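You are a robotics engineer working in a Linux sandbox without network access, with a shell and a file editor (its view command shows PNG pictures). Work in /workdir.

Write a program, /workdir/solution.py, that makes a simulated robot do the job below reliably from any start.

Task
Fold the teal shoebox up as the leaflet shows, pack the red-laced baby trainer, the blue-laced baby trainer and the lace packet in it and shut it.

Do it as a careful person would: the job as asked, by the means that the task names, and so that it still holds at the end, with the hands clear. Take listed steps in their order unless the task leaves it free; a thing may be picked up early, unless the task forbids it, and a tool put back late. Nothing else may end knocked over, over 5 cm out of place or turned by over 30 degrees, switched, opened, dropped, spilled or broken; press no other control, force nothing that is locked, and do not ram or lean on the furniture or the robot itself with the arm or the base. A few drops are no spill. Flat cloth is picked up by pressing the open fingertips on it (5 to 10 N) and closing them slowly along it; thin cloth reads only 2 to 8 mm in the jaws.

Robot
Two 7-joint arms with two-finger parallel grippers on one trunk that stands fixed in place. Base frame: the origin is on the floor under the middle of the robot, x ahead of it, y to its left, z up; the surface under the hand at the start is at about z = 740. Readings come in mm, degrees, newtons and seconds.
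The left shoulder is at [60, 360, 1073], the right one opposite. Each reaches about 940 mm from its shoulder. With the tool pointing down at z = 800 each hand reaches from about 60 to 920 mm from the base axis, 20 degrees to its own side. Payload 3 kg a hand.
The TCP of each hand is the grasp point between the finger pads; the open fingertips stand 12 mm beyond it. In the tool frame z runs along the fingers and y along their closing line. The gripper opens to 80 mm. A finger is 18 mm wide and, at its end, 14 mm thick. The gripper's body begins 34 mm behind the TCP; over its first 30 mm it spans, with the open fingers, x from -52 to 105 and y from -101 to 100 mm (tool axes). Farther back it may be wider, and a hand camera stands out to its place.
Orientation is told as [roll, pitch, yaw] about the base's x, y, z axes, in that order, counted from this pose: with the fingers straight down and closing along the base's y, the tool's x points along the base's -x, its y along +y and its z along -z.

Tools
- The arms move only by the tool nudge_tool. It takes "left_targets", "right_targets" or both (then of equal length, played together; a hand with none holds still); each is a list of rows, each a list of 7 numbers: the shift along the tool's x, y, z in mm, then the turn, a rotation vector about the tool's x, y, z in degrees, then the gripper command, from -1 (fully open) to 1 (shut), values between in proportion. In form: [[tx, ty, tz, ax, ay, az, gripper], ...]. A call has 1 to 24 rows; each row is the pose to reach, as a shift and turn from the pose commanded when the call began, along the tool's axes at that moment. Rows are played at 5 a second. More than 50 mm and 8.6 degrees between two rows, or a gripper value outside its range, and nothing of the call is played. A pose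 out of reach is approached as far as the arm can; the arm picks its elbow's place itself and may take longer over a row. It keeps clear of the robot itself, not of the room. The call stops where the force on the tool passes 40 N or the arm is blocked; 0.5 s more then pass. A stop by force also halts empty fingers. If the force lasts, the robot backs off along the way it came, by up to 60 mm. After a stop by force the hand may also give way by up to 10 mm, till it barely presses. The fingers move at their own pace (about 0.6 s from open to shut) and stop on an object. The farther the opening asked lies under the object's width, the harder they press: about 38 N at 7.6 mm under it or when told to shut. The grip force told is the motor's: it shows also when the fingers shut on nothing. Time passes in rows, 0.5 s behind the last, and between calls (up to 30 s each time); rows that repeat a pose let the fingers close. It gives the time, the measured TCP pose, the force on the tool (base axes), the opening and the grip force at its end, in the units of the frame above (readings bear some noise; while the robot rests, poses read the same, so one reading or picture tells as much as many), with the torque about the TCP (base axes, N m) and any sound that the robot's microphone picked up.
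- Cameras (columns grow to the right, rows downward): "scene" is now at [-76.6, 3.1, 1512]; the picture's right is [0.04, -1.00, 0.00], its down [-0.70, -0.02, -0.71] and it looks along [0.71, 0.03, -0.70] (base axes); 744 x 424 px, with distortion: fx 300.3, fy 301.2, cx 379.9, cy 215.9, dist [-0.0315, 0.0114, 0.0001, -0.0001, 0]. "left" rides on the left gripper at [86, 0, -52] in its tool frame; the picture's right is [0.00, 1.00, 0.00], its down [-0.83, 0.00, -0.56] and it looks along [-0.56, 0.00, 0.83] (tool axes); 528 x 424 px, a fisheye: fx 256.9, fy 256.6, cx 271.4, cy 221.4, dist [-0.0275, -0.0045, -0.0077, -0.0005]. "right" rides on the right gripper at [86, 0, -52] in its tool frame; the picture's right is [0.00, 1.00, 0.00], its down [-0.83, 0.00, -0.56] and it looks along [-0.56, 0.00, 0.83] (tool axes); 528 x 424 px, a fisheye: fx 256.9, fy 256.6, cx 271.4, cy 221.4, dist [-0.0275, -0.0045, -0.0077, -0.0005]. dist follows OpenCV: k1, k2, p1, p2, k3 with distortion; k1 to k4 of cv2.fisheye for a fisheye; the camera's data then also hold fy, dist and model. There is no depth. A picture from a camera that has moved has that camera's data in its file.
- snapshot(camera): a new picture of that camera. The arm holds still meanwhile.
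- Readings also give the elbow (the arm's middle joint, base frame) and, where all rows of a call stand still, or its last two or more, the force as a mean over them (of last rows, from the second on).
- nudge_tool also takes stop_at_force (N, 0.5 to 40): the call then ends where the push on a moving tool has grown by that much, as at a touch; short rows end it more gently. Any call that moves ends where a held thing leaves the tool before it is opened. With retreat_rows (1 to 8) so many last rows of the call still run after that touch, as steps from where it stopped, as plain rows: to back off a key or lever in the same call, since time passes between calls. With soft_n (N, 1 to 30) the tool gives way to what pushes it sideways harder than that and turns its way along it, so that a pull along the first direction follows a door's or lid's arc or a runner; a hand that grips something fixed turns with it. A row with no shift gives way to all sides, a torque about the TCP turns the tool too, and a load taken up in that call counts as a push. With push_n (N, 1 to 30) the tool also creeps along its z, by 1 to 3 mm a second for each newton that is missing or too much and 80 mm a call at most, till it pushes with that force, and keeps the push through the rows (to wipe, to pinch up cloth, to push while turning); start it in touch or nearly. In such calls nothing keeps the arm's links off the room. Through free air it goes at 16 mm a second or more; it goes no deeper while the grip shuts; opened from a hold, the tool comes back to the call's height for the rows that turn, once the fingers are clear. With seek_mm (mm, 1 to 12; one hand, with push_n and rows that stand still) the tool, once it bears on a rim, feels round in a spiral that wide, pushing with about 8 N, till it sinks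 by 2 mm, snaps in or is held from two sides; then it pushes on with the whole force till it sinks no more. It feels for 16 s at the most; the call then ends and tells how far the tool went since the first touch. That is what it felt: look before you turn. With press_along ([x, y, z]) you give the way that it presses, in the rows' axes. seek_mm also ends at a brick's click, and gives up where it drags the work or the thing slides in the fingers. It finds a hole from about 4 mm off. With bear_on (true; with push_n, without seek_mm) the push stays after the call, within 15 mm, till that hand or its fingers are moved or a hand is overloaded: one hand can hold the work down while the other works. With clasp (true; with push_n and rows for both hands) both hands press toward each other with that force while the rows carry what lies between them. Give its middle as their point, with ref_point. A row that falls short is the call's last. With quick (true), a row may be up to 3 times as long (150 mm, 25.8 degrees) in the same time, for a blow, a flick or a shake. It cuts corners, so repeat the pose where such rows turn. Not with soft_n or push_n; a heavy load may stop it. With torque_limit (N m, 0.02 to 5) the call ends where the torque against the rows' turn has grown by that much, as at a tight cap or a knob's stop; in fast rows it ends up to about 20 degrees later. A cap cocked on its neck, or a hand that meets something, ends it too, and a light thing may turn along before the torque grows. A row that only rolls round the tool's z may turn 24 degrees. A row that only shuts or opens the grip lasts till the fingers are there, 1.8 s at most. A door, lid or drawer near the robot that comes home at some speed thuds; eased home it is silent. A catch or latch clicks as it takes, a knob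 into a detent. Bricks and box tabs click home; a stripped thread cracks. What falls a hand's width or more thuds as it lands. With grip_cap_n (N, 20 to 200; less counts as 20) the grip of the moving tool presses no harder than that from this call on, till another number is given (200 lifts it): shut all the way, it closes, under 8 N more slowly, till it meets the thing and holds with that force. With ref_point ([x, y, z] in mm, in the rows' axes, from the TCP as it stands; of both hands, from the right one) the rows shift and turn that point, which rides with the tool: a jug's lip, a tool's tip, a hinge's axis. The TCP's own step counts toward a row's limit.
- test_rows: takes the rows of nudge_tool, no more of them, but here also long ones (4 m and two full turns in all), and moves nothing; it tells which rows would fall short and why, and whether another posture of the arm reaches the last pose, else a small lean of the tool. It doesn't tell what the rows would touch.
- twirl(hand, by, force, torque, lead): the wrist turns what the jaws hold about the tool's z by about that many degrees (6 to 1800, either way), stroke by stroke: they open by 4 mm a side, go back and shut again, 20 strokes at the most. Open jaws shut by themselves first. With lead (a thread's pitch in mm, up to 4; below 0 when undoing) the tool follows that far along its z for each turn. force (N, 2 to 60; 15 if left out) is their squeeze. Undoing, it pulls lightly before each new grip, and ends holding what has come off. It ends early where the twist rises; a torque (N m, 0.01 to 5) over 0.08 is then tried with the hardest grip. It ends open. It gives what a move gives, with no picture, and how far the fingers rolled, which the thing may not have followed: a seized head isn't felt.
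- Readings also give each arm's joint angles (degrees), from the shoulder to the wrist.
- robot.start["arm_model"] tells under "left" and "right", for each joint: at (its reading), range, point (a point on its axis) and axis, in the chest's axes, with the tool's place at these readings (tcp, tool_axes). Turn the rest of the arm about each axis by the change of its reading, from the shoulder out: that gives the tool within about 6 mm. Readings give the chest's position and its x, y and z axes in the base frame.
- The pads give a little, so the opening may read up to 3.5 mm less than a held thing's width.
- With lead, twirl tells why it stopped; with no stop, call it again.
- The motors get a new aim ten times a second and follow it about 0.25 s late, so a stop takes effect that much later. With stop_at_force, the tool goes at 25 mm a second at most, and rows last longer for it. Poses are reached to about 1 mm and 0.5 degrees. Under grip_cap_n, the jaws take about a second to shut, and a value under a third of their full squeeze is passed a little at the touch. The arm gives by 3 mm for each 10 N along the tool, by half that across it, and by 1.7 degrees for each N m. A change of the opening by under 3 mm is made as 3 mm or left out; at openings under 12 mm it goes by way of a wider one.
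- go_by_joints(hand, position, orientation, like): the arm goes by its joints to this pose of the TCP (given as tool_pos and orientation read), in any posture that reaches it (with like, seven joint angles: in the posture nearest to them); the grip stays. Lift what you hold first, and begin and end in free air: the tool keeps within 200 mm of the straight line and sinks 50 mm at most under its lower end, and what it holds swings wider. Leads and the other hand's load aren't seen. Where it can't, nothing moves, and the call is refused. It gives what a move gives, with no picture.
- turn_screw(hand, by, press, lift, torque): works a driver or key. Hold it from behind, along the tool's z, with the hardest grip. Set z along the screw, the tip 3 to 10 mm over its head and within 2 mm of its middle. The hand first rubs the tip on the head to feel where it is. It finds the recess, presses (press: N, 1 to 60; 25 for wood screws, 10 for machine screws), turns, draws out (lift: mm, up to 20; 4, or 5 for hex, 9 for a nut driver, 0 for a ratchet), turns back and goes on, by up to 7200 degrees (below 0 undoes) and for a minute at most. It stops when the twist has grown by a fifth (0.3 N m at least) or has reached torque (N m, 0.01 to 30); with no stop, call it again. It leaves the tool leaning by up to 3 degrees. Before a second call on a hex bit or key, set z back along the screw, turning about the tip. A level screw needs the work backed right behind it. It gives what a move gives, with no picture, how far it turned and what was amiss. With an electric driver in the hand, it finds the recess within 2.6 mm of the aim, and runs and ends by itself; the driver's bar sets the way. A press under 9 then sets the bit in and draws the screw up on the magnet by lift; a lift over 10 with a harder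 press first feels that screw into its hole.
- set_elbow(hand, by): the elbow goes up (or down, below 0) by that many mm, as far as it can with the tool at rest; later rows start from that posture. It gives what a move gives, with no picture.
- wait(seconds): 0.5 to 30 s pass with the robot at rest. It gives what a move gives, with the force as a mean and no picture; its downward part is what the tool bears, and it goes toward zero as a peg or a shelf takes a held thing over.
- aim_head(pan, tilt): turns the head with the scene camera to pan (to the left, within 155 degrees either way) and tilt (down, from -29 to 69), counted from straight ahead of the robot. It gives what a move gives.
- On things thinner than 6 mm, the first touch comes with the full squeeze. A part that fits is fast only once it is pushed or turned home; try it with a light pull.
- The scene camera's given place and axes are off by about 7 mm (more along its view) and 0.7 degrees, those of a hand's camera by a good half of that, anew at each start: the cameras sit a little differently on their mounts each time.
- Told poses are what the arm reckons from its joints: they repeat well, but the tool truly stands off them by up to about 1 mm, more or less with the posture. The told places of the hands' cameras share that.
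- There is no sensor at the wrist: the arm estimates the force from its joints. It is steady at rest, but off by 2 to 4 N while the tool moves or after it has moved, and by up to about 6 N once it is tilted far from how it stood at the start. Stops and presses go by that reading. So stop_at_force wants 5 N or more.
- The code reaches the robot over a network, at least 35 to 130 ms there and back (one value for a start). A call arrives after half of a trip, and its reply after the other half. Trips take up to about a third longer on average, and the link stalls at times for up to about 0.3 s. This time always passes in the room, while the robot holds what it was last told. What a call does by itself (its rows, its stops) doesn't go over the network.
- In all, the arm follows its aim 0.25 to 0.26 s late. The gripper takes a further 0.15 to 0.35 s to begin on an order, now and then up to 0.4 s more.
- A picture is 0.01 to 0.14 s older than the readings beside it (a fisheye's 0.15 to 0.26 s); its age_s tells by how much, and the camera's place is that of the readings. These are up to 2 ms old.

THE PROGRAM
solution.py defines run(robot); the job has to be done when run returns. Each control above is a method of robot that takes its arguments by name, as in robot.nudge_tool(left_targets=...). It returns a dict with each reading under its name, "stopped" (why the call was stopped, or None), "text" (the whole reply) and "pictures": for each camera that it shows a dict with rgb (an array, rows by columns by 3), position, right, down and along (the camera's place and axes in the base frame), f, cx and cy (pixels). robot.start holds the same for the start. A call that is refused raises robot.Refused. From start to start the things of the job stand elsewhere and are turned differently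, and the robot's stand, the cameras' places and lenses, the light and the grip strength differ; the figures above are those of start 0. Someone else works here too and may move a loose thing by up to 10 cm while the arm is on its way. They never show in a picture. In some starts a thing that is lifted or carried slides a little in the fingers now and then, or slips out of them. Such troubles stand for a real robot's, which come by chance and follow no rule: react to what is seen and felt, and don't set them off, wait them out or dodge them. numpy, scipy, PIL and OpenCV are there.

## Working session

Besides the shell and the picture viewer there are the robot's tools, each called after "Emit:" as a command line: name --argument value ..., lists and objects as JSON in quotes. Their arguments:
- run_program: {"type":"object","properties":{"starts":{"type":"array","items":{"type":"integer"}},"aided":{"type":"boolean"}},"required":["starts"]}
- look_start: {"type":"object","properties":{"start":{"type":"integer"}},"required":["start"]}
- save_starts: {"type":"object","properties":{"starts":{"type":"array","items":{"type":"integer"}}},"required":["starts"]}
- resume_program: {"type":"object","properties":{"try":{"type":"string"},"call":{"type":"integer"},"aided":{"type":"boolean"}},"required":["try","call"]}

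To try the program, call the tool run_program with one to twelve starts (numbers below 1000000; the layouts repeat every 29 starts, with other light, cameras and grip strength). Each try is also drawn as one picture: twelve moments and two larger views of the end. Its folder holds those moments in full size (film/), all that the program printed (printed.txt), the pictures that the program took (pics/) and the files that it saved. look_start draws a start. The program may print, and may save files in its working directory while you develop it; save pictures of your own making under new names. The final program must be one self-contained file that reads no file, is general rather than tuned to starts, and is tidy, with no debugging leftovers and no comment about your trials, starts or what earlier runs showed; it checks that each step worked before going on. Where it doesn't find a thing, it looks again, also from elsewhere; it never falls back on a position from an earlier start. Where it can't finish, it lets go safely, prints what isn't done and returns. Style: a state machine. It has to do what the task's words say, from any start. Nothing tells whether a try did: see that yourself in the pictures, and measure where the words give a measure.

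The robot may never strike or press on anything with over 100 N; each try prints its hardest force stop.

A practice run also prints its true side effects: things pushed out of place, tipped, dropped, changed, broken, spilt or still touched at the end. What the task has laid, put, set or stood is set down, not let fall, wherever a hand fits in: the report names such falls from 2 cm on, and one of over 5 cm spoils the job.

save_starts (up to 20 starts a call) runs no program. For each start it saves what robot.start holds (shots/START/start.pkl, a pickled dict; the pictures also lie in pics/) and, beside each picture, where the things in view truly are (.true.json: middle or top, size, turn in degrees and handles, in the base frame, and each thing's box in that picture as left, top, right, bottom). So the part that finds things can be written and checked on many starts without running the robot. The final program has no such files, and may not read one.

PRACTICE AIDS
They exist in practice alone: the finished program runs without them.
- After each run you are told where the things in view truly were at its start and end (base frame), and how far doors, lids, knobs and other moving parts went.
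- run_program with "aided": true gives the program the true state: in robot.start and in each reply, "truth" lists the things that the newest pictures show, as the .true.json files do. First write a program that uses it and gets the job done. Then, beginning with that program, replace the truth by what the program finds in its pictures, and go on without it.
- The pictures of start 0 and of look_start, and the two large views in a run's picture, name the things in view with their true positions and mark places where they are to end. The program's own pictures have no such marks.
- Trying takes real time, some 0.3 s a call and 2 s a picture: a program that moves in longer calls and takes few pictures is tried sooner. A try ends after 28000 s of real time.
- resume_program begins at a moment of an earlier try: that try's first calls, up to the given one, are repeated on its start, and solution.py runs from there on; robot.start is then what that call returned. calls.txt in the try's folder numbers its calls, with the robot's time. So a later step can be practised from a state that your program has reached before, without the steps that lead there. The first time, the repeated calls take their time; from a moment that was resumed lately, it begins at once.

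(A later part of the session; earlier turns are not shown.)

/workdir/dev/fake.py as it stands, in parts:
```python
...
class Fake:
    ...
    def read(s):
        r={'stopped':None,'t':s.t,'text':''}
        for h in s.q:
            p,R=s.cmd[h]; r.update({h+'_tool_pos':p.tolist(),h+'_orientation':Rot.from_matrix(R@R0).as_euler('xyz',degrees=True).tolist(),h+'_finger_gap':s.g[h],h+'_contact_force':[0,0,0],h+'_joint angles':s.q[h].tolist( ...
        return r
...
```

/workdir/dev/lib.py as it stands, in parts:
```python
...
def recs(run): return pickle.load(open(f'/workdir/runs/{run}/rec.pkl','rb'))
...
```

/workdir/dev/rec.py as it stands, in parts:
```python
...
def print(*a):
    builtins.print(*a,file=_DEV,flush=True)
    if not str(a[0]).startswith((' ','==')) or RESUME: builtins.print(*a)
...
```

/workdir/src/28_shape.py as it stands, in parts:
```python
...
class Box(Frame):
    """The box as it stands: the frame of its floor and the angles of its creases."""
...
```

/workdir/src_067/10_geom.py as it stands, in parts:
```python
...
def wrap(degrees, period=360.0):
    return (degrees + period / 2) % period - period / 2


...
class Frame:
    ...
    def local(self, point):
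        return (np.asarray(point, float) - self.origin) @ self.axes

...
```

```bash
cd /workdir && cat src/25_view.py src/28_shape.py src/29_goods.py src/30_eyes.py
```

```text
BROWN = np.array([140.0, 103.0, 80.0])


class View:
    """A hand camera's picture. `mount` corrects the camera's told place: three shifts (mm), three turns (degrees)."""

    def __init__(self, picture, mount, gains=1.0):
        self.mount = mount
        self.told = np.array(picture["position"], float), np.array([picture[k] for k in ("right", "down", "along")]).T
        self.focal, self.centre = np.array([picture["f"], picture["fy"]]), np.array([picture["cx"], picture["cy"]])
        self.angles = np.linspace(0, 1.25, 500)
        self.radii = self.angles * np.polyval([*picture["dist"][::-1], 1], self.angles ** 2)
        self.rgb = cv2.GaussianBlur(np.float32(picture["rgb"] * np.asarray(gains)), (0, 0), 0.7)
        red, green, blue = np.moveaxis(self.rgb, 2, 0)
        light = red + green + blue + 15
        self.vivid = np.ptp(self.rgb, axis=2) > 0.07 * light
        self.tealness, self.brownness = green + blue - 2 * red, (red - green) / light
        self.teal = (self.tealness > 0.17 * light) & (green > 0.7 * blue) & (green > 1.2 * red)
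        self.yellow = (green - blue > 0.17 * light) & (red > green) & (red - green < 0.9 * (green - blue))
        self.red = red - green - 1.5 * np.maximum(green - blue, 0) > 0.08 * light
        self.blue = (blue - green > 0.025 * light) & (blue > red)
        self.bare = self.vivid & ~self.teal & (cv2.dilate(np.uint8(self.yellow | self.red | self.blue), np.ones((7, 7))) == 0)
        parts = blobs(self.teal, 150)
        self.card = sum((part for part in parts if part.sum() > parts[0].sum() / 3), np.zeros(self.teal.shape)) > 0

    def place(self, mount=None):
        mount = self.mount if mount is None else mount
        position, axes = self.told
        return position + axes @ mount[:3], axes @ Rotation.from_rotvec(np.radians(mount[3:])).as_matrix()

    def project(self, points, mount=None):
        position, axes = self.place(mount)
        seen = (np.asarray(points, float) - position) @ axes
        aside = np.hypot(seen[..., 0], seen[..., 1]) + 1e-9
        radius = np.interp(np.arctan2(aside, seen[..., 2]), self.angles, self.radii)
        return seen[..., :2] * (radius / aside)[..., None] * self.focal + self.centre

    def rays(self, pixels):
        flat = (np.asarray(pixels, float) - self.centre) / self.focal
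        radius = np.hypot(flat[..., 0], flat[..., 1]) + 1e-9
        angle = np.interp(radius, self.radii, self.angles)
        return np.concatenate([flat * (np.sin(angle) / radius)[..., None], np.cos(angle)[..., None]], -1) @ self.place()[1].T

    def ground(self, pixels, height=0.0):
        """Where the pixels' rays meet the level `height` over the board."""
        position, rays = self.place()[0], self.rays(pixels)
        return position + rays * ((BOARD + height - position[2]) / np.minimum(rays[..., 2:], -0.05))

    def balance(self):
        """Gains for the three colours that give the board its known brown."""
        ahead, aside = np.meshgrid(np.arange(460, 810, 10), np.arange(-380, 381, 10))
        pixels = self.project(np.dstack([ahead, aside, np.full(ahead.shape, BOARD)]))
        colours = self.sample(self.rgb, pixels)[self.sample(self.vivid & ~self.teal, pixels) > 0.9]
        return BROWN / np.median(colours, 0) if len(colours) > 100 else np.ones(3)

    def sample(self, layer, pixels):
        pixels = np.asarray(pixels, np.float32)
        return cv2.remap(layer.astype(np.float32), pixels[..., 0], pixels[..., 1], cv2.INTER_LINEAR)


def blobs(mask, least):
    """The connected parts of a mask with that many pixels at least, the largest first."""
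    count, labels, stats, _ = cv2.connectedComponentsWithStats(mask.astype(np.uint8))
    order = sorted(range(1, count), key=lambda label: -stats[label, cv2.CC_STAT_AREA])
    return [labels == label for label in order if stats[label, cv2.CC_STAT_AREA] >= least]


def pixels_of(mask):
    return np.argwhere(mask)[:, ::-1].astype(float)


def meeting(views, pixels):
    """The point nearest to the rays through one pixel of each view."""
    across = [np.eye(3) - np.outer(ray, ray) for ray in (view.rays(pixel) for view, pixel in zip(views, pixels))]
    return np.linalg.solve(sum(across), sum(each @ view.place()[0] for each, view in zip(across, views)))


def settle(errors, values, centre, spread, scale, rounds=3):
    """Robust least squares: makes errors(values) small, with each value kept about `spread` near `centre`."""
    values = np.array(values, float)
    for _ in range(rounds):
        now = errors(values)
        slopes = np.array([(errors(values + 0.05 * step) - now) / 0.05 for step in np.eye(len(values))]).T
        weights = 1 / (scale ** 2 + now ** 2)
        values -= np.linalg.solve(slopes.T @ (slopes * weights[:, None]) + np.diag(spread ** -2.0),
                                  slopes.T @ (weights * now) + (values - centre) / spread ** 2)
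    return values


def rim_points(outline, step):
    """Points along a panel's outline, and the direction of the outline at each."""
    corners = np.array([(*corner, CARD / 2) for corner in outline])
    points, directions = [], []
    for start, end in zip(corners, np.roll(corners, -1, 0)):
        length = np.linalg.norm(end - start)
        count = int(np.ceil(length / step))
        points += list(np.linspace(start, end, count, endpoint=False))
        directions += [(end - start) / length] * count
    return np.array(points), np.array(directions)


HUB = np.array([0.0, 50.0, 0.0])        # the middle of the flat blank
RIMS = {name: rim_points(panel[3], 7.0) for name, panel in PANELS.items()}


class Box(Frame):
    """The box as it stands: the frame of its floor and the angles of its creases."""

    def __init__(self, origin, yaw, folds=None):
        super().__init__((origin[0], origin[1], BOARD), yaw)
        self.folds = dict(folds or {})

    def changed(self, shift=(0, 0, 0), twist=0.0, **folds):
        return Box(self.origin + shift, self.yaw + twist, {**self.folds, **folds})

    def middle(self):
        return self.origin if self.folds.get("back", 0) > 45 else self(HUB)

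    def values(self, creases):
        return np.array([*self.origin[:2], self.yaw, *(self.folds.get(name, 0.0) for name in creases)])

    def with_values(self, values, creases):
        return Box(values[:2], values[2], {**self.folds, **dict(zip(creases, values[3:]))})

    def rims(self, ahead=0.0):
        """The outline points of every panel in the base frame, `ahead` mm along the outline."""
        placed = placements(self.folds)
        return [self((points + ahead * directions) @ placed[name][0].T + placed[name][1])
                for name, (points, directions) in RIMS.items()]

    def silhouette(self, view):
        canvas = np.zeros(view.teal.shape, np.uint8)
        for rim in self.rims():
            cv2.fillPoly(canvas, [np.round(view.project(rim) * 8).astype(np.int32)], 1, shift=3)
        return canvas > 0

    def misfit(self, views):
        """The pixels that contradict this box, as a share of the card that the views show."""
        wrong = 0
        for view in views:
            drawn = self.silhouette(view)
            wrong += np.count_nonzero(view.card & ~drawn) + np.count_nonzero(drawn & view.bare)
        return wrong / max(1, sum(np.count_nonzero(view.card) for view in views))

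    def edges(self, view, reach):
        """Which outline points lie on the silhouette, their normals in the picture, and the card's edge seen there."""
        pixels, ahead = (view.project(np.vstack(self.rims(step))) for step in (2.0, 2.5))
        normals = (ahead - pixels)[:, ::-1] * (1, -1)
        normals /= np.linalg.norm(normals, axis=1, keepdims=True) + 1e-9
        covered = view.sample(self.silhouette(view), pixels[:, None] + normals[:, None] * np.array([[2.0], [-2.0]])) > 0.5
        normals[covered[:, 0]] *= -1
        steps = np.arange(-reach - 3, reach + 3.1, 0.5)
        lines = pixels[:, None] + normals[:, None] * steps[:, None]
        inside = view.sample(view.card, lines) > 0.5
        leaving = inside[:, :-1] & ~inside[:, 1:] & (abs(steps[:-1]) <= reach)
        nearest = np.argmin(np.where(leaving, abs(steps[:-1]), np.inf), 1)
        fall = np.maximum(-np.diff(view.sample(view.tealness, lines)), 0) ** 2 + 1e-6
        fall *= abs(steps[:-1] - steps[nearest, None]) <= 2.5
        found = pixels + normals * (fall @ (steps[:-1] + 0.25) / fall.sum(1))[:, None]
        beyond = view.sample(view.vivid, found[:, None] + normals[:, None] * 3)[:, 0] > 0.5
        chosen = (covered[:, 0] != covered[:, 1]) & leaving.any(1) & beyond
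        return chosen, normals[chosen], found[chosen]

    def centred(self, views):
        """This box, shifted so that its silhouettes lie on the card."""
        shifts = []
        for view in views:
            drawn = self.silhouette(view)[::3, ::3]
            if drawn.any() and view.card[::3, ::3].any():
                seen, own = (view.ground(3 * pixels_of(mask).mean(0), 20) for mask in (view.card[::3, ::3], drawn))
                shifts.append(seen - own)
        return self.changed(np.mean(shifts, 0)) if shifts else self

    def searched(self, views):
        """This box at the place and in the direction that fit the views best."""
        start = self.centred(views).centred(views)
        tries = (start.changed(twist=twist).centred(views).centred(views) for twist in range(0, 360, 15))
        return min(tries, key=lambda box: box.misfit(views))

    def loose(self):
        """The creases that have been bent and are not locked at a right angle."""
        return [name for name, angle in self.folds.items() if angle != 90]

    def reshaped(self, views):
        """This box with its loose creases set, one by one, to the angles that fit the views best."""
        box = self
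        for name in self.loose() * 2:
            box = min([box, *(box.changed(**{name: angle}) for angle in range(1, 107, 15))],
                      key=lambda each: each.misfit(views))
        return box

    def fitted(self, views, reaches=(16, 8, 4, 3)):
        """This box with its place, its direction and its loose creases fitted to the card's edges."""
        creases = self.loose()
        box, centre = self, np.r_[self.values(creases), 0]
        spread = np.array([50, 50, 30, *[8] * len(creases), 0.5])
        for reach in reaches:
            edges = [box.edges(view, reach) for view in views]

            def errors(values):
                points = np.vstack(self.with_values(values, creases).rims(2.0))
                return np.concatenate([np.sum((view.project(points[chosen]) - found) * normals, 1)
                                       for view, (chosen, normals, found) in zip(views, edges)]) + values[-1]

            box = self.with_values(settle(errors, np.r_[box.values(creases), 0], centre, spread, reach / 4, 2), creases)
        return box


def calibrate(box, views):
    """Corrects the mounts of {hand: views} by the flat blank, which they show from several sides."""
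    values = centre = np.r_[box.values(()), np.zeros(13)]
    spread = np.array([50, 50, 30, *[3, 3, 3, 0.4, 0.4, 0.4] * 2, 0.5])
    pairs = [(view, slice(3 + 6 * index, 9 + 6 * index)) for index, hand in enumerate(HANDS) for view in views[hand]]
    for reach in (12, 6, 3, 3):
        edges = [box.edges(view, reach) for view, _ in pairs]

        def errors(values):
            points = np.vstack(box.with_values(values, ()).rims(2.0))
            return np.concatenate([np.sum((view.project(points[chosen], values[part]) - found) * normals, 1)
                                   for (view, part), (chosen, normals, found) in zip(pairs, edges)]) + values[-1]

        values = settle(errors, values, centre, spread, reach / 2, 2)
        box = box.with_values(values, ())
        for view, part in pairs:
            view.mount[:] = values[part]
    return box


def both_sides(points):
    return np.array([(sign * u, v, w) for u, v, w in points for sign in (1, -1)], float)


RED, BLUE, PACKET = "red-laced trainer", "blue-laced trainer", "lace packet"
TRAINER_HULL = both_sides([(5, 50, 10), (15.5, 42, 12), (20.5, 25, 9), (13.5, -42, 11), (6, -49.5, 11), (6.5, 49, 15),
                           (19.5, 30, 17), (6, 0, 35), (11, -19, 35), (13.5, -42.5, 34), (7.5, -48.5, 35.5)])
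PACKET_HULL = both_sides([(15, v, w) for v in (-37.5, 37.5) for w in (0, 18)])
LACES = np.array([0, 6.5, 32.5])
COMPASS = np.array([heading(angle)[:2] for angle in range(0, 360, 12)])


def aliases(name):
    """The names that a thing may be seen under: a trainer whose laces are hidden has none."""
    return (name,) if name == PACKET else (name, None)


class Good(Frame):
    """A thing to pack, its second axis along it (to a trainer's toe), upright or rolled on its side."""

    def __init__(self, name, origin, yaw, roll=0):
        super().__init__((origin[0], origin[1], BOARD), yaw)
        self.name, self.roll = name, roll
        self.hull = PACKET_HULL if name == PACKET else TRAINER_HULL
        self.size = np.array((30, 75, 18) if name == PACKET else (44, 105, 39), float)
        self.misfit = 0.0

    def points(self, own=None):
        """Where the corners of its hull lie, or other points of its own."""
        centred = (self.hull if own is None else own) - UP * self.size[2] / 2
        return self(centred @ turn((0, 1, 0), self.roll).T + UP * self.size[0 if self.roll else 2] / 2)

    def corners(self):
        """Its hull together with its footprint."""
        return self.points(np.vstack([self.hull, self.hull * (1, 1, 0)]))

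    def fitted(self, view, patch):
        """This thing, moved on the board till its hull fits the patch of the picture."""
        def errors(values):
            good = Good(self.name, values[:2], values[2], self.roll)
            return np.r_[patch.errors(view.project(good.points())),
                         [] if patch.laces is None else view.project(good.points(LACES)) - patch.laces]

        start = np.array([*self.origin[:2], self.yaw])
        values = settle(errors, start, start, np.array([50.0, 50, 60]), 3.0, 7)
        good = Good(self.name, values[:2], values[2], self.roll)
        good.misfit = np.mean(abs(errors(values))) * np.linalg.norm(view.place()[0] - good.origin) / view.focal[0]
        return good


class Patch:
    """The pixels of one of the goods."""

    def __init__(self, view, mask, trainer):
        self.pixels = pixels_of(mask)
        self.extent = (self.pixels @ COMPASS.T).max(0) + 0.3
        self.area = cv2.fillConvexPoly(np.zeros(mask.shape, np.uint8), cv2.convexHull(np.int32(self.pixels)), 1) > 0
        self.name, self.laces = PACKET, None
        if trainer:
            laces = {RED: view.red & self.area, BLUE: view.blue & self.area}
            name = max(laces, key=lambda key: laces[key].sum())
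            shown = laces[name].sum() > 0.01 * self.area.sum()
            self.name, self.laces = (name, pixels_of(laces[name]).mean(0)) if shown else (None, None)

    def errors(self, corners):
        return (corners @ COMPASS.T).max(0) - self.extent

    def good(self, view):
        """The thing on the board that explains these pixels best."""
        spread = view.ground(self.pixels, 15)[:, :2]
        long = np.linalg.eigh(np.cov(spread.T))[1][:, 1]
        yaw = np.degrees(np.arctan2(long[1], long[0])) - 90
        tries = [Good(self.name, spread.mean(0), yaw + twist, roll).fitted(view, self)
                 for twist in (0, 180) for roll in (0, 90, -90)]
        return min(tries, key=lambda good: good.misfit + 0.3 * bool(good.roll))


def patches(view):
    """The patches that have the colours of the goods."""
    def parts(mask, bridge=3):
        return blobs(cv2.morphologyEx(np.uint8(mask), cv2.MORPH_CLOSE, np.ones((bridge, bridge))), 100)

    trainers = [Patch(view, mask, True) for mask in parts(view.yellow, 7)]
    laces = sum((patch.area for patch in trainers), np.zeros(view.red.shape)) > 0
    return trainers + [Patch(view, mask, False) for mask in parts(view.red) if laces[mask].mean() < 0.5]


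def front_edge(views):
    """The frame of the board's front edge: where, going ahead, the brown begins."""
    ahead, aside = np.meshgrid(np.arange(280.0, 580), np.arange(-300.0, 301, 10))
    step = np.r_[-np.ones(8), 0, np.ones(8)] / 8
    points = []
    for view in views:
        pixels = view.project(np.dstack([ahead, aside, np.full(ahead.shape, BOARD)]))
        plain = view.sample(~(view.teal | view.red | view.yellow) & (view.rgb.sum(2) > 40), pixels) > 0.99
        plain = cv2.erode(np.uint8(plain), np.ones((1, 25)), borderValue=0)
        rise = cv2.filter2D(view.sample(view.brownness, pixels), -1, step[None]) * plain
        points += [(ahead[row, line.argmax()], aside[row, 0]) for row, line in enumerate(rise) if line.max() > 0.04]
    if len(points) < 30:
        raise Trouble("the board's edge is not to be seen")
    x, y = np.array(points).T
    start = np.array([max(x, key=lambda each: np.sum(abs(x - each) < 5)), 0.0])
    at, yaw = settle(lambda line: line[0] - np.radians(line[1]) * y - x, start, start, np.array([20.0, 2]), 1.5, 8)
    return Frame((at, 0, BOARD), yaw)


class Eyes:
    """Finds the box and the goods with the two hand cameras."""

    def __init__(self, robot, arms):
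        self.robot, self.arms = robot, arms
        self.mounts = {hand: np.zeros(6) for hand in HANDS}
        self.gains = {hand: View(robot.start["pictures"][hand], self.mounts[hand]).balance() for hand in HANDS}
        self.edge = None
        self.last = []

    def view(self, hand):
        return View(self.robot.snapshot(camera=hand)["pictures"][hand], self.mounts[hand], self.gains[hand])

    def views_over(self, point, aside=140, camera=0, hands=HANDS):
        """Pictures from high over both sides of a point, the cameras outward (0) or turned to the robot (-90)."""
        arms, frame = self.arms, Frame((np.clip(point[0], 420, 680), np.clip(point[1], -160, 160), BOARD), -90)
        ways = {hand: frame.side(hand).way((aside, 0, 265), attitude(camera), 80) for hand in hands}
        for hand in sorted(hands, key=lambda hand: frame.side(hand).axes[:, 0] @ (arms.aim[hand][0] - ways[hand].position)):
            if arms.miss(hand, (ways[hand].position, ways[hand].axes)) > 1 or arms.opening[hand] < 80:
                arms.swing(hand, ways[hand], (20, 5, 0, 135, 10, 45, -60 - camera))
        return [self.view(hand) for hand in hands]

    def survey(self):
        """Find the flat blank, calibrate the cameras on it and find the board's edge."""
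        for mount in self.mounts.values():
            mount[:] = 0
        views = [self.view(hand) for hand in HANDS]
        box = Box((560, 0), 0).searched(views).fitted(views)
        middle = box(HUB) if box.misfit(views) < 0.4 else (560, 0)
        pairs = [self.views_over((min(middle[0], 600), middle[1]), camera=camera) for camera in (-70, 70, 0)]
        views = sum(pairs, [])
        box = calibrate(box.searched(views).fitted(views), dict(zip(HANDS, zip(*pairs))))
        if box.misfit(views) > 0.08:
            raise Trouble("the flat blank is not to be seen")
        self.edge = front_edge(views)
        return box

    @staticmethod
    def best(guesses, views):
        """The guess, fitted to the views, that explains them best."""
        fits = [guess.fitted(views) for guess in guesses]
        if min(box.misfit(views) for box in fits) > 0.09:
            fits += [start.reshaped(views).fitted(views)
                     for guess in guesses for start in (guess, guess.centred(views), guess.searched(views))]
        return min(fits, key=lambda box: box.misfit(views))

    def box(self, *guesses, hands=HANDS):
        """The box in one of the guessed shapes; where it is not seen well, from nearer and from other sides."""
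        middle = guesses[0].middle()
        for aside, camera in ((140, 0), (140, 0), (170, -60), (170, 50)):
            views = self.last = self.views_over(middle, aside, camera, hands)
            box = self.best(guesses, views)
            moved, middle = np.linalg.norm(box.middle() - middle), box.middle()
            if box.misfit(views) < 0.25 and moved < 50:
                return box
        raise Trouble("the box is not to be seen in the shape it should have")

    def on_board(self, view):
        """The goods that a view shows on the board."""
        near = [patch for patch in patches(view)
                if np.all(abs(self.edge.local(view.ground(patch.pixels.mean(0), 15))[:2] - (225, 0)) < (260, 520))]
        return [good for good in (patch.good(view) for patch in near) if good.misfit < 4]

    def goods(self, aside=290, ahead=150, camera=-90):
        """The goods on the board, each as the nearer camera sees it."""
        seen = [(np.linalg.norm(view.place()[0] - good.origin) * (1 + good.misfit), good)
                for view in self.views_over(self.edge((ahead, 0, 0)), aside, camera) for good in self.on_board(view)]
        found = []
        for _, good in sorted(seen, key=lambda pair: pair[0]):
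            if all(np.linalg.norm(good.origin - other.origin) > 35 for other in found):
                found.append(good)
        return found

    def again(self, hand, good):
        """The same thing as that hand's camera sees it now, or None."""
        seen = [each for each in self.on_board(self.view(hand))
                if each.name in aliases(good.name) and np.linalg.norm(each.origin - good.origin) < 150]
        return min(seen, key=lambda each: np.linalg.norm(each.origin - good.origin), default=None)

    def at_box(self, name, box):
        """The thing's front and back part (box frame), if the last look showed it in or on the box, else None."""
        parts = []
        for view in self.last:
            near = [patch for patch in patches(view)
                    if np.all(abs(box.local(view.ground(patch.pixels.mean(0), 45))[:2]) < (125, 95))]
            named = [patch for wanted in aliases(name) for patch in near if patch.name == wanted]
            if not named:
                return None
            order = np.argsort(box.local(view.ground(named[0].pixels, 45))[:, 1])
            parts.append([third.mean(0) for third in np.array_split(named[0].pixels[order], 3)[::2]])
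        ends = np.array([box.local(meeting(self.last, pixels)) for pixels in zip(*parts)])
        return ends if np.all(abs(ends.mean(0)[:2]) < (85, 56)) or ends[:, 2].max() > 45 else None


class Load:
    """A thing in the fingers, watched by that hand's camera. `grip` is the pose that it was taken in."""

    def __init__(self, eyes, hand, good, grip):
        self.eyes, self.hand, self.good = eyes, hand, good
        marks = np.array([(0, -37.5, 0), (0, 37.5, 18)] if good.name == PACKET else [(0, -49.5, 11), (0, -47, 35.5)])
        self.marks, self.hull = ((points - grip.position) @ grip.axes for points in (good.points(marks), good.corners()))
        self.bias = self.offsets()(np.zeros(2))

    @staticmethod
    def slid(points, sag, tilt):
        return points @ turn((0, 1, 0), tilt).T + (0, 0, sag)

    def offsets(self):
        """For a sag and a tilt, by how many pixels a new picture belies the two ends of the thing's near face."""
        view, arms = self.eyes.view(self.hand), self.eyes.arms

        def marks(values):
            return view.project(arms.position(self.hand) + self.slid(self.marks, *values) @ arms.axes(self.hand).T)

        column, row = marks(np.zeros(2)).mean(0).astype(int)
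        strip = np.s_[:, column - 5:column + 6]
        colour = (view.red if self.good.name == PACKET else view.yellow)[strip].mean(1) > 0.3
        light = view.rgb[strip][..., 0].mean(1)
        bridge = np.ones((25 if self.good.name == PACKET else 3, 1))
        face = cv2.morphologyEx(np.uint8(colour & (light > 0.5 * light[row]))[:, None], cv2.MORPH_CLOSE, bridge)[:, 0]
        if not face[row]:
            raise Trouble(f"the {self.good.name} does not sit right in the fingers")
        ends = np.array([row - np.argmin(face[row::-1]), row + np.argmin(face[row:])])
        return lambda values: marks(values)[:, 1] - ends

    def corners(self):
        """Its corners about the TCP as it hangs now, in the axes of a box that the hand is square to."""
        if self.eyes.arms.gap(self.hand) < 8:
            raise Trouble(f"the {self.good.name} has slipped out of the fingers")
        offsets = self.offsets()
        self.sag, self.tilt = settle(lambda values: offsets(values) - self.bias, np.zeros(2), np.zeros(2),
                                     np.array([6.0, 10]), 2.0, 8)
        if abs(self.sag) > 4 or abs(self.tilt) > 8:
            raise Trouble(f"the {self.good.name} has shifted in the fingers")
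        return self.slid(self.hull, self.sag, self.tilt) @ DOWN.T
```

```bash
cd /workdir && cat dev/rec.py dev/trace.py dev/sub.py dev/lib.py; cat /tmp/e.py; head -40 runs/074_start2/dev.txt; ls runs | tail -20
```

```text
# ---- dev layer
import pickle, os
_S={'teal shoebox ':'', 'left ':'L','right ':'R','front ear':'fe','back ear':'be','lid wing':'wing','outer wall':'out','inner wall':'in','wall top':'top',' wall':'',' flap':''}
def short(n):
    for a,b in _S.items(): n=n.replace(a,b)
    return n
GN={RED:'red-laced baby trainer',BLUE:'blue-laced baby trainer',PACKET:'lace packet'}
_LOG=open('log.txt','w'); _DEV=open('dev.txt','w')
import builtins
def print(*a):
    builtins.print(*a,file=_DEV,flush=True)
    if not str(a[0]).startswith((' ','==')) or RESUME: builtins.print(*a)
class Spy:
    def __init__(s,r,first=None,n=0):
        s._r=r; s.start=dict(r.start); s.n=n; s.rec=[]; s.T={}; s.tag=''; s.last=r.start; s.job=None
        if first: s.start['arm_model']=first['arm_model']; s.start['pictures']=first['pictures']
    def __getattr__(s,n):
        f=getattr(s._r,n)
        if n=='Refused': return f
        def g(*a,**k):
            s.n+=1
            try: o=f(*a,**k)
            except s._r.Refused as e:
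                print('   REFUSED',s.n,n,str(e)[:150]); raise
            if n=='snapshot':
                p=dict(o['pictures'][k['camera']]); p['rgb']=cv2.imencode('.png',p['rgb'])[1]
                T={t['name']:t for t in o.get('truth',[])}; s.T.update({a:dict(b,n=s.n) for a,b in T.items()})
                s.rec.append(dict(n=s.n,tag=s.tag,hand=k['camera'],pic=p,T=T,reading={a:b for a,b in s.last.items() if a not in('pictures','truth','text')}))
            else:
                s.last=o; b=getattr(s,'job',None); b=b and b.box
                if b: _LOG.write(f"{s.n} {n[:5]} t{o['t']:.0f} "+' '.join(f"{h[0]}{b.local(o[h+'_tool_pos']).round().astype(int).tolist()}F{np.round(o[h+'_contact_force']).astype(int).tolist()}g{o[h+'_finger_gap']:.1f}".replace(' ','') for h in HANDS if n!='nudge_tool' or h+'_targets' in k or np.abs(o[h+'_contact_force']).max()>6)+(' STOP' if o['stopped'] else '')+'\n'); _LOG.flush()
            for l in o.get('text','').split('\n'):
                if l.strip() and not l.startswith(('t:','left','right','chest','head','scene','truth','taken','stops so far')): print('   TEXT',s.n,l[:110])
            return o
        return g
    def fresh(s,k=3): return {a:b for a,b in s.T.items() if b['n']>s.n-k}
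def _wrap(cls,name,after):
    f=getattr(cls,name)
    def g(s,*a,**k):
        o=f(s,*a,**k); after(s,o,*a,**k); return o
    setattr(cls,name,g)
def _box(s,b,*a,**k):
    T=s.robot.fresh(); t=T.get('teal shoebox'); F={short(n):x['now'] for n,x in T.items() if 'now' in x}
    s.robot.rec[-1]['box']=(b.origin,b.yaw,b.folds)
    print('  box',s.robot.n,b.origin[:2].round(),round(b.yaw,1),('err',(b.origin[:2]-t['centre'][:2]).round(1).tolist(),round(wrap(b.yaw-t['yaw']),1)) if t else '','m%.3f'%_M[0],
          ' '.join(f"{n}={v:.0f}"+(f"/{F[n]:.0f}" if n in F else '') for n,v in b.folds.items() if v!=90 or abs(F.get(n,90)-90)>7))
_M=[0]
_best=Eyes.best
def _best2(guesses,views):
    b=_best(guesses,views); _M[0]=b.misfit(views); return b
Eyes.best=staticmethod(_best2)
_wrap(Eyes,'box',_box)
def _good(s,g,*a,**k):
    for g in (g if isinstance(g,list) else [g]):
        if g is None: print('  good None'); continue
        t=s.robot.fresh().get(GN.get(g.name))
        print('  good',s.robot.n,str(g.name)[:4],g.origin[:2].round(),round(g.yaw),g.roll,'m%.1f'%g.misfit,('err',g.local([*t['centre']])[:2].round(1).tolist(),round(wrap(g.yaw-t['yaw'],180)),t['tilt']) if t else '')
_wrap(Eyes,'again',_good); _wrap(Eyes,'goods',_good)
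_corners=Load.corners
def _held(s):
    try: return _corners(s)
    finally:
        r=s.eyes.robot; A=s.eyes.arms; t=r.fresh(1).get(GN[s.good.name]); r.rec[-1]['held']=s.good.name
        if hasattr(s,'sag'):
            c=s.slid(s.hull,s.sag,s.tilt)@DOWN.T
            print('  held',r.n,'mid %.1f sag %.1f tilt %.1f'%((c[:,1].min()+c[:,1].max())/2,s.sag,s.tilt),'bias',s.bias.round().tolist(),'gap',A.gap(s.hand),('true',((np.array(t['centre'])-A.position(s.hand))@A.axes(s.hand)@DOWN.T).round(1).tolist(),t['tilt']) if t else '')
Load.corners=_held
def _packed(s,o,name,box):
    T=s.robot.fresh(3); t=T.get(GN[name])
    print('  at_box',name[:4],None if o is None else o.round().astype(int).tolist(),t and (box.local(t['centre']).round().astype(int).tolist(),round(wrap(t['yaw']-box.yaw)),t['tilt']))
_wrap(Eyes,'at_box',_packed)
_stroke=Moves.stroke; _K=[0]; _L=[]
def _stroke2(s,box,goal,edge):
    _K[0]+=1; _L.append((box(HUB)[:2].round().astype(int).tolist(),round(box.yaw))); return _stroke(s,box,goal,edge)
Moves.stroke=_stroke2
def _state(i,name,act):
    def g(job):
        r=job.eyes.robot; r.job=job; r.tag=name; job.arms.wait(); e=job.eyes
        pickle.dump(dict(i=i,n=r.n,first={k:r.start[k] for k in('arm_model','pictures')},mounts=e.mounts,edge=e.edge and (e.edge.origin,e.edge.yaw),box=job.box and (job.box.origin,job.box.yaw,job.box.folds),goods=[(x.name,x.origin,x.yaw,x.roll) for x in job.goods],places=job.places,aims=job.aims,clicks=job.arms.clicks),open(f'state_{r.n}.pkl','wb'))
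        print('==',i,name,'call',r.n,'t%.0f'%job.arms.reading['t'],'strokes %d %s'%(_K[0],_L) if i==2 else '',('edge',e.edge.origin[0].round(1),round(e.edge.yaw,1),[(t['centre'][0]-220,t['yaw']+90) for t in [r.T.get('packing kit board')] if t],[m.round(1).tolist() for m in e.mounts.values()]) if i==1 else '')
        try: act(job)
        except Trouble:
            A=job.arms; print('  TROUBLE at',r.n,*[(h[0],job.box and job.box.local(A.position(h)).round().tolist(),A.force(h).round().tolist(),A.gap(h),np.round(A.reading[h+'_joint angles']).astype(int).tolist()) for h in HANDS]); raise
        if i==STOP: raise SystemExit
    return name,g
STATES[:]=[_state(i,*s) for i,s in enumerate(STATES)]
_run=run; _init=Job.__init__
def run(robot):
    D=pickle.load(open(RESUME,'rb')) if RESUME else None
    spy=Spy(robot,D and D['first'],D['n'] if D else 0)
    if D:
        del STATES[:D['i']]
        def init(job,r):
            _init(job,r); e=job.eyes; e.mounts.update(D['mounts']); e.edge=Frame(*D['edge']); job.box=Box(*D['box']); job.goods=[Good(*x) for x in D['goods']]; job.places=D.get('places',{RED:-40,BLUE:40}); job.aims=D.get('aims',{}); job.arms.clicks=D.get('clicks',0)
            job.arms.opening={h:80 if job.arms.gap(h)>78 else job.arms.gap(h) for h in HANDS}
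            if 7<=D['i']<=10: job.look()
        Job.__init__=init
    try: _run(spy)
    except SystemExit: pass
    finally: pickle.dump(spy.rec,open('rec.pkl','wb'))
def tell(job,tag='',cams=('scene','right','left'),names=None):
    r=job.eyes.robot._r; T={}
    for c in cams: T.update({t['name']:t for t in r.snapshot(camera=c).get('truth',[])})
    b=T.get('teal shoebox'); A=job.arms
    print('>>',tag,(job.box.local(b['centre'])[:2].round().tolist(),round(wrap(b['yaw']-job.box.yaw)),b['tilt']) if b else None,' '.join(f"{short(n)}={t['now']:.1f}" for n,t in sorted(T.items()) if 'now' in t and abs(t['now'])>3 and (not names or short(n) in names)),
          *[f"|{h[0]}{job.box.local(A.position(h)).round().astype(int).tolist()}F{A.force(h).round().astype(int).tolist()}g{A.gap(h):.1f}".replace(' ','') for h in HANDS],'clicks',A.clicks)
    return T
def setup(robot,n,box=None,opening=None):
    D=pickle.load(open(RESUME,'rb')); spy=Spy(robot,D['first'],n); job=Job(spy); spy.job=job; e=job.eyes
    e.mounts.update(D['mounts']); e.edge=Frame(*D['edge']); job.box=Box(*D['box']); job.goods=[Good(*x) for x in D['goods']]; job.places=D.get('places',{RED:-40,BLUE:40})
    if box: job.box=Box(box[:2],box[2],job.box.folds)
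    if opening: job.arms.opening=dict(zip(HANDS,opening))
    return job
def traced(job,**k):
    mv=job.arms.move
    def f(*a,**o):
        try: return mv(*a,**o)
        finally: tell(job,job.eyes.robot.n,**k)
    job.arms.move=f
def sub(p,*pairs):
    p='/workdir/'+p; s=open(p).read()
    for a,b in pairs:
        if isinstance(a,tuple):
            i=s.index(a[0]); j=s.index(a[1],i) if a[1] else len(s); s=s[:i]+b+s[j:]
        else:
            assert s.count(a)==1,(p,a,s.count(a)); s=s.replace(a,b)
    open(p,'w').write(s)
import glob,pickle,json,time,sys
exec(''.join(open(f).read() for f in sorted(glob.glob('/workdir/src/*.py'))))
def shot(s):
    st=pickle.load(open(f'/workdir/shots/{s}/start.pkl','rb')); T={}
    for c in('scene','left','right'): T.update({t['name']:t for t in json.load(open(f'/workdir/shots/{s}/pics/000_{c}.true.json'))['things']})
    return st,T
def put(rgb,name='/tmp/v.png'): cv2.imwrite(name,np.ascontiguousarray(np.clip(rgb,0,255).astype(np.uint8)[:,:,::-1]))
def grid(ims,n):
    ims=ims+[ims[0]*0]*(-len(ims)%n); return np.vstack([np.hstack(ims[i:i+n]) for i in range(0,len(ims),n)])
def startview(st,h):
    p=st['pictures'][h]; return View(p,np.zeros(6),View(p,np.zeros(6)).balance())
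def recs(run): return pickle.load(open(f'/workdir/runs/{run}/rec.pkl','rb'))
def state(run):
    return pickle.load(open(sorted(glob.glob(f'/workdir/runs/{run}/state_*.pkl'),key=lambda p:int(p.split('_')[-1][:-4]))[-1],'rb'))
def rview(r,D):
    p=dict(r['pic']); p['rgb']=cv2.imdecode(p['rgb'],1); h=r['hand']
    return View(p,D['mounts'][h],View(D['first']['pictures'][h],np.zeros(6)).balance())
def overlay(v,b,n=''):
    im=np.clip(v.rgb*1.3,0,255).astype(np.uint8).copy()
    if b:
        d=b.silhouette(v); im[v.card&~d]=(255,0,255); im[d&v.vivid&~v.teal]=(255,255,0)
    cv2.putText(im,str(n),(5,20),0,0.7,(255,255,255),2); return im
def run(robot):
    job=setup(robot,420); m=job.moves
    job.wings()
    traced(job,cams=('scene',),names=('lid','tuck','Lwing','Rwing'))
    job.lid()
  box 440 [507.  19.] -86.9 ('err', [1.8, 0.1], -0.9) m0.042 lid=-2/0 tuck=6/5 back=92/90 Lwing=166/172 Rwing=92/93
>> 442 ([0.0, -2.0], 1, 0) Lwing=172.0 Rwing=92.6 tuck=4.6 |l[-58,53,112]F[4,2,2]g5.0 |r[40,135,270]F[0,2,-2]g80.0 clicks 0
>> 443 ([0.0, 0.0], 1, 0) Lwing=172.0 Rwing=92.6 tuck=99.6 |l[-59,53,112]F[4,2,2]g5.0 |r[10,46,175]F[1,2,1]g49.8 clicks 0
>> 444 ([0.0, 0.0], 1, 0) Lwing=103.5 Rwing=92.6 tuck=99.8 |l[-62,30,121]F[3,1,2]g80.0 |r[10,46,174]F[0,1,1]g49.9 clicks 0
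>> 445 ([-2.0, 6.0], -2, 0) Lwing=103.1 lid=4.0 Rwing=92.6 tuck=96.7 |l[-62,53,122]F[3,0,0]g80.0 |r[10,46,174]F[0,1,2]g49.9 clicks 0
>> 446 ([-1.0, 7.0], -3, 0) Lwing=95.9 lid=4.4 Rwing=92.6 tuck=96.2 |l[-74,54,126]F[3,0,1]g80.0 |r[10,46,174]F[1,2,1]g49.8 clicks 0
>> 447 ([-1.0, 7.0], -3, 0) Lwing=96.0 lid=4.4 Rwing=92.6 tuck=96.1 |l[-74,30,125]F[4,1,2]g80.0 |r[10,46,174]F[0,2,1]g49.9 clicks 0
>> 448 ([-1.0, 7.0], -3, 0) Lwing=96.0 lid=4.5 Rwing=92.6 tuck=96.1 |l[-230,30,200]F[3,0,1]g80.0 |r[10,46,174]F[-1,1,0]g49.9 clicks 0
>> 449 ([-0.0, 11.0], -1, 0) Lwing=96.0 lid=53.5 Rwing=92.6 tuck=97.4 |l[-230,31,199]F[2,0,2]g80.0 |r[11,-13,109]F[-1,1,0]g51.8 clicks 0
>> 450 ([-0.0, 14.0], 0, 0) Lwing=93.8 lid=72.0 Rwing=92.5 tuck=72.9 |l[-230,31,199]F[2,1,2]g80.0 |r[11,-18,89]F[1,0,0]g55.1 clicks 0
>> 451 ([-0.0, 10.0], 0, 0) Lwing=93.7 lid=71.1 Rwing=92.5 tuck=59.6 |l[-230,31,199]F[2,0,2]g80.0 |r[11,-26,89]F[0,1,-1]g70.3 clicks 0
>> 452 ([-0.0, 10.0], 0, 0) Lwing=88.6 lid=87.0 Rwing=92.5 tuck=52.3 |l[-230,31,199]F[2,1,2]g80.0 |r[11,-29,73]F[-2,0,4]g70.0 clicks 0
>> 453 ([-0.0, 10.0], 0, 0) Lwing=88.5 lid=87.5 Rwing=92.5 tuck=50.1 |l[-230,31,199]F[2,0,2]g80.0 |r[10,-29,72]F[-2,-2,6]g70.0 clicks 0
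>> 454 ([-0.0, 10.0], 0, 0) Lwing=88.5 lid=87.5 Rwing=92.5 tuck=49.0 |l[-230,31,199]F[2,1,2]g80.0 |r[10,-29,72]F[-4,-1,9]g69.8 clicks 0
>> 455 ([-0.0, 10.0], 0, 0) Lwing=88.5 lid=87.6 Rwing=92.5 tuck=47.9 |l[-230,31,200]F[2,1,2]g80.0 |r[10,-29,72]F[-4,-1,9]g70.0 clicks 0
>> 456 ([-0.0, 10.0], 0, 0) Lwing=88.5 lid=87.6 Rwing=92.5 tuck=46.9 |l[-230,31,200]F[2,1,2]g80.0 |r[10,-29,72]F[-2,-2,10]g70.0 clicks 0
>> 457 ([1.0, 9.0], 0, 0) Lwing=88.5 lid=53.1 Rwing=92.5 tuck=48.7 |l[-230,31,199]F[3,1,2]g80.0 |r[241,-40,201]F[-1,2,-2]g80.0 clicks 0
>> 459 ([1.0, 9.0], 0, 0) Lwing=88.5 lid=53.1 Rwing=92.5 tuck=48.7 |l[-139,7,265]F[0,2,1]g80.0 |r[240,-40,201]F[-1,2,-2]g80.0 clicks 0
>> 461 ([1.0, 9.0], 0, 0) Lwing=88.5 lid=53.1 Rwing=92.5 tuck=48.7 |l[-139,7,264]F[1,1,1]g80.0 |r[140,-6,265]F[0,1,-1]g80.0 clicks 0
  box 463 [516.  19.] -87.3 ('err', [-0.1, 0.0], -0.3) m0.034 lid=54/53 tuck=49/49 back=91/91 Lwing=46/88 Rwing=47/92
058_start5
059_start5
060_start5
061_start5
062_start5
063_start5
064_start5
065_start5
066_start5
067_start5
068_start0
068_start2
068_start22
068_start3
069_start2
070_start2
071_start2
072_start2
073_start2
074_start2
```

```bash
cd /workdir && cat > /tmp/a.py <<'E'
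exec(open('/workdir/dev/lib.py').read())
for run in ('067_start5','068_start0','068_start2','068_start22','068_start3'):
    R=recs(run); T={}; last=None
    print(run)
    for r in R:
        T.update(r['T'])
        if 'box' in r and r['tag'] in('make room between the trainers','pack the lace packet','pack the blue-laced trainer'):
            b=T['teal shoebox']; B=Box(b['centre'],b['yaw']); e=B.local([*r['box'][0]])
            print('  ',r['n'],r['tag'][:14],'boxerr',e[:2].round(1),*[(k[:4],B.local(T[k]['centre']).round(0).tolist(),round(wrap(T[k]['yaw']-b['yaw']))) for k in T if ('trainer' in k or 'packet' in k) and abs(B.local(T[k]['centre'])[0])<85])
E
python3 /tmp/a.py
```

```text
067_start5
   376 make room betw boxerr [-0.   0.4] ('red-', [-51.0, 1.0, 22.0], 1) ('blue', [52.0, 1.0, 22.0], 4)
   410 pack the lace  boxerr [-0.2  0.7] ('red-', [-51.0, 1.0, 22.0], 1) ('blue', [52.0, 1.0, 22.0], 4) ('lace', [0.0, 3.0, 11.0], 0)
068_start0
   419 pack the blue- boxerr [0.1 1.6] ('red-', [-35.0, 1.0, 22.0], 2) ('blue', [34.0, -3.0, 22.0], -1)
   432 make room betw boxerr [0.2 1.7] ('red-', [-51.0, 2.0, 22.0], 0) ('blue', [52.0, -2.0, 22.0], -3)
   448 pack the lace  boxerr [-0.1  1.8] ('red-', [-52.0, 2.0, 22.0], 0) ('blue', [52.0, -2.0, 22.0], -3)
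   475 pack the lace  boxerr [0.1 1.5] ('red-', [-52.0, 2.0, 22.0], 0) ('blue', [52.0, -2.0, 22.0], -3) ('lace', [-1.0, 5.0, 11.0], -180)
068_start2
   332 pack the blue- boxerr [0.1 1.4] ('red-', [-38.0, 1.0, 22.0], 2) ('blue', [37.0, 1.0, 22.0], -2)
   345 make room betw boxerr [-0.1  1.6] ('red-', [-52.0, 1.0, 22.0], 0) ('blue', [50.0, 2.0, 22.0], -2)
   376 pack the lace  boxerr [-0.1  1.3] ('red-', [-52.0, 1.0, 22.0], 0) ('blue', [50.0, 2.0, 22.0], -2)
   392 pack the lace  boxerr [0.9 1.7] ('red-', [-53.0, 1.0, 22.0], -1) ('blue', [47.0, 2.0, 22.0], -2)
   419 pack the lace  boxerr [0.  1.6] ('red-', [-55.0, 2.0, 22.0], -1) ('blue', [47.0, 2.0, 22.0], -1) ('lace', [-2.0, 5.0, 11.0], 179)
068_start22
   357 pack the blue- boxerr [-0.5  1.1] ('red-', [-36.0, -0.0, 22.0], 3) ('blue', [35.0, 1.0, 22.0], -4)
   370 make room betw boxerr [-0.3  1. ] ('red-', [-52.0, 1.0, 22.0], 0) ('blue', [50.0, 2.0, 22.0], 1)
   386 pack the lace  boxerr [-0.8  1.1] ('red-', [-51.0, 0.0, 22.0], 3) ('blue', [47.0, 3.0, 22.0], 2)
   413 pack the lace  boxerr [-0.2  1.4] ('red-', [-52.0, 2.0, 22.0], 2) ('blue', [47.0, 2.0, 22.0], 1) ('lace', [-1.0, 5.0, 11.0], 179)
068_start3
   323 pack the blue- boxerr [-0.3  0.4] ('red-', [-35.0, 1.0, 22.0], 3) ('blue', [35.0, 1.0, 22.0], -4)
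   336 make room betw boxerr [-0.6  0.8] ('red-', [-48.0, 2.0, 22.0], 3) ('blue', [52.0, 2.0, 22.0], 2)
   370 pack the lace  boxerr [-0.7  1.2] ('red-', [-48.0, 3.0, 22.0], 3) ('blue', [54.0, 3.0, 22.0], 3) ('lace', [2.0, 5.0, 11.0], -180)
```

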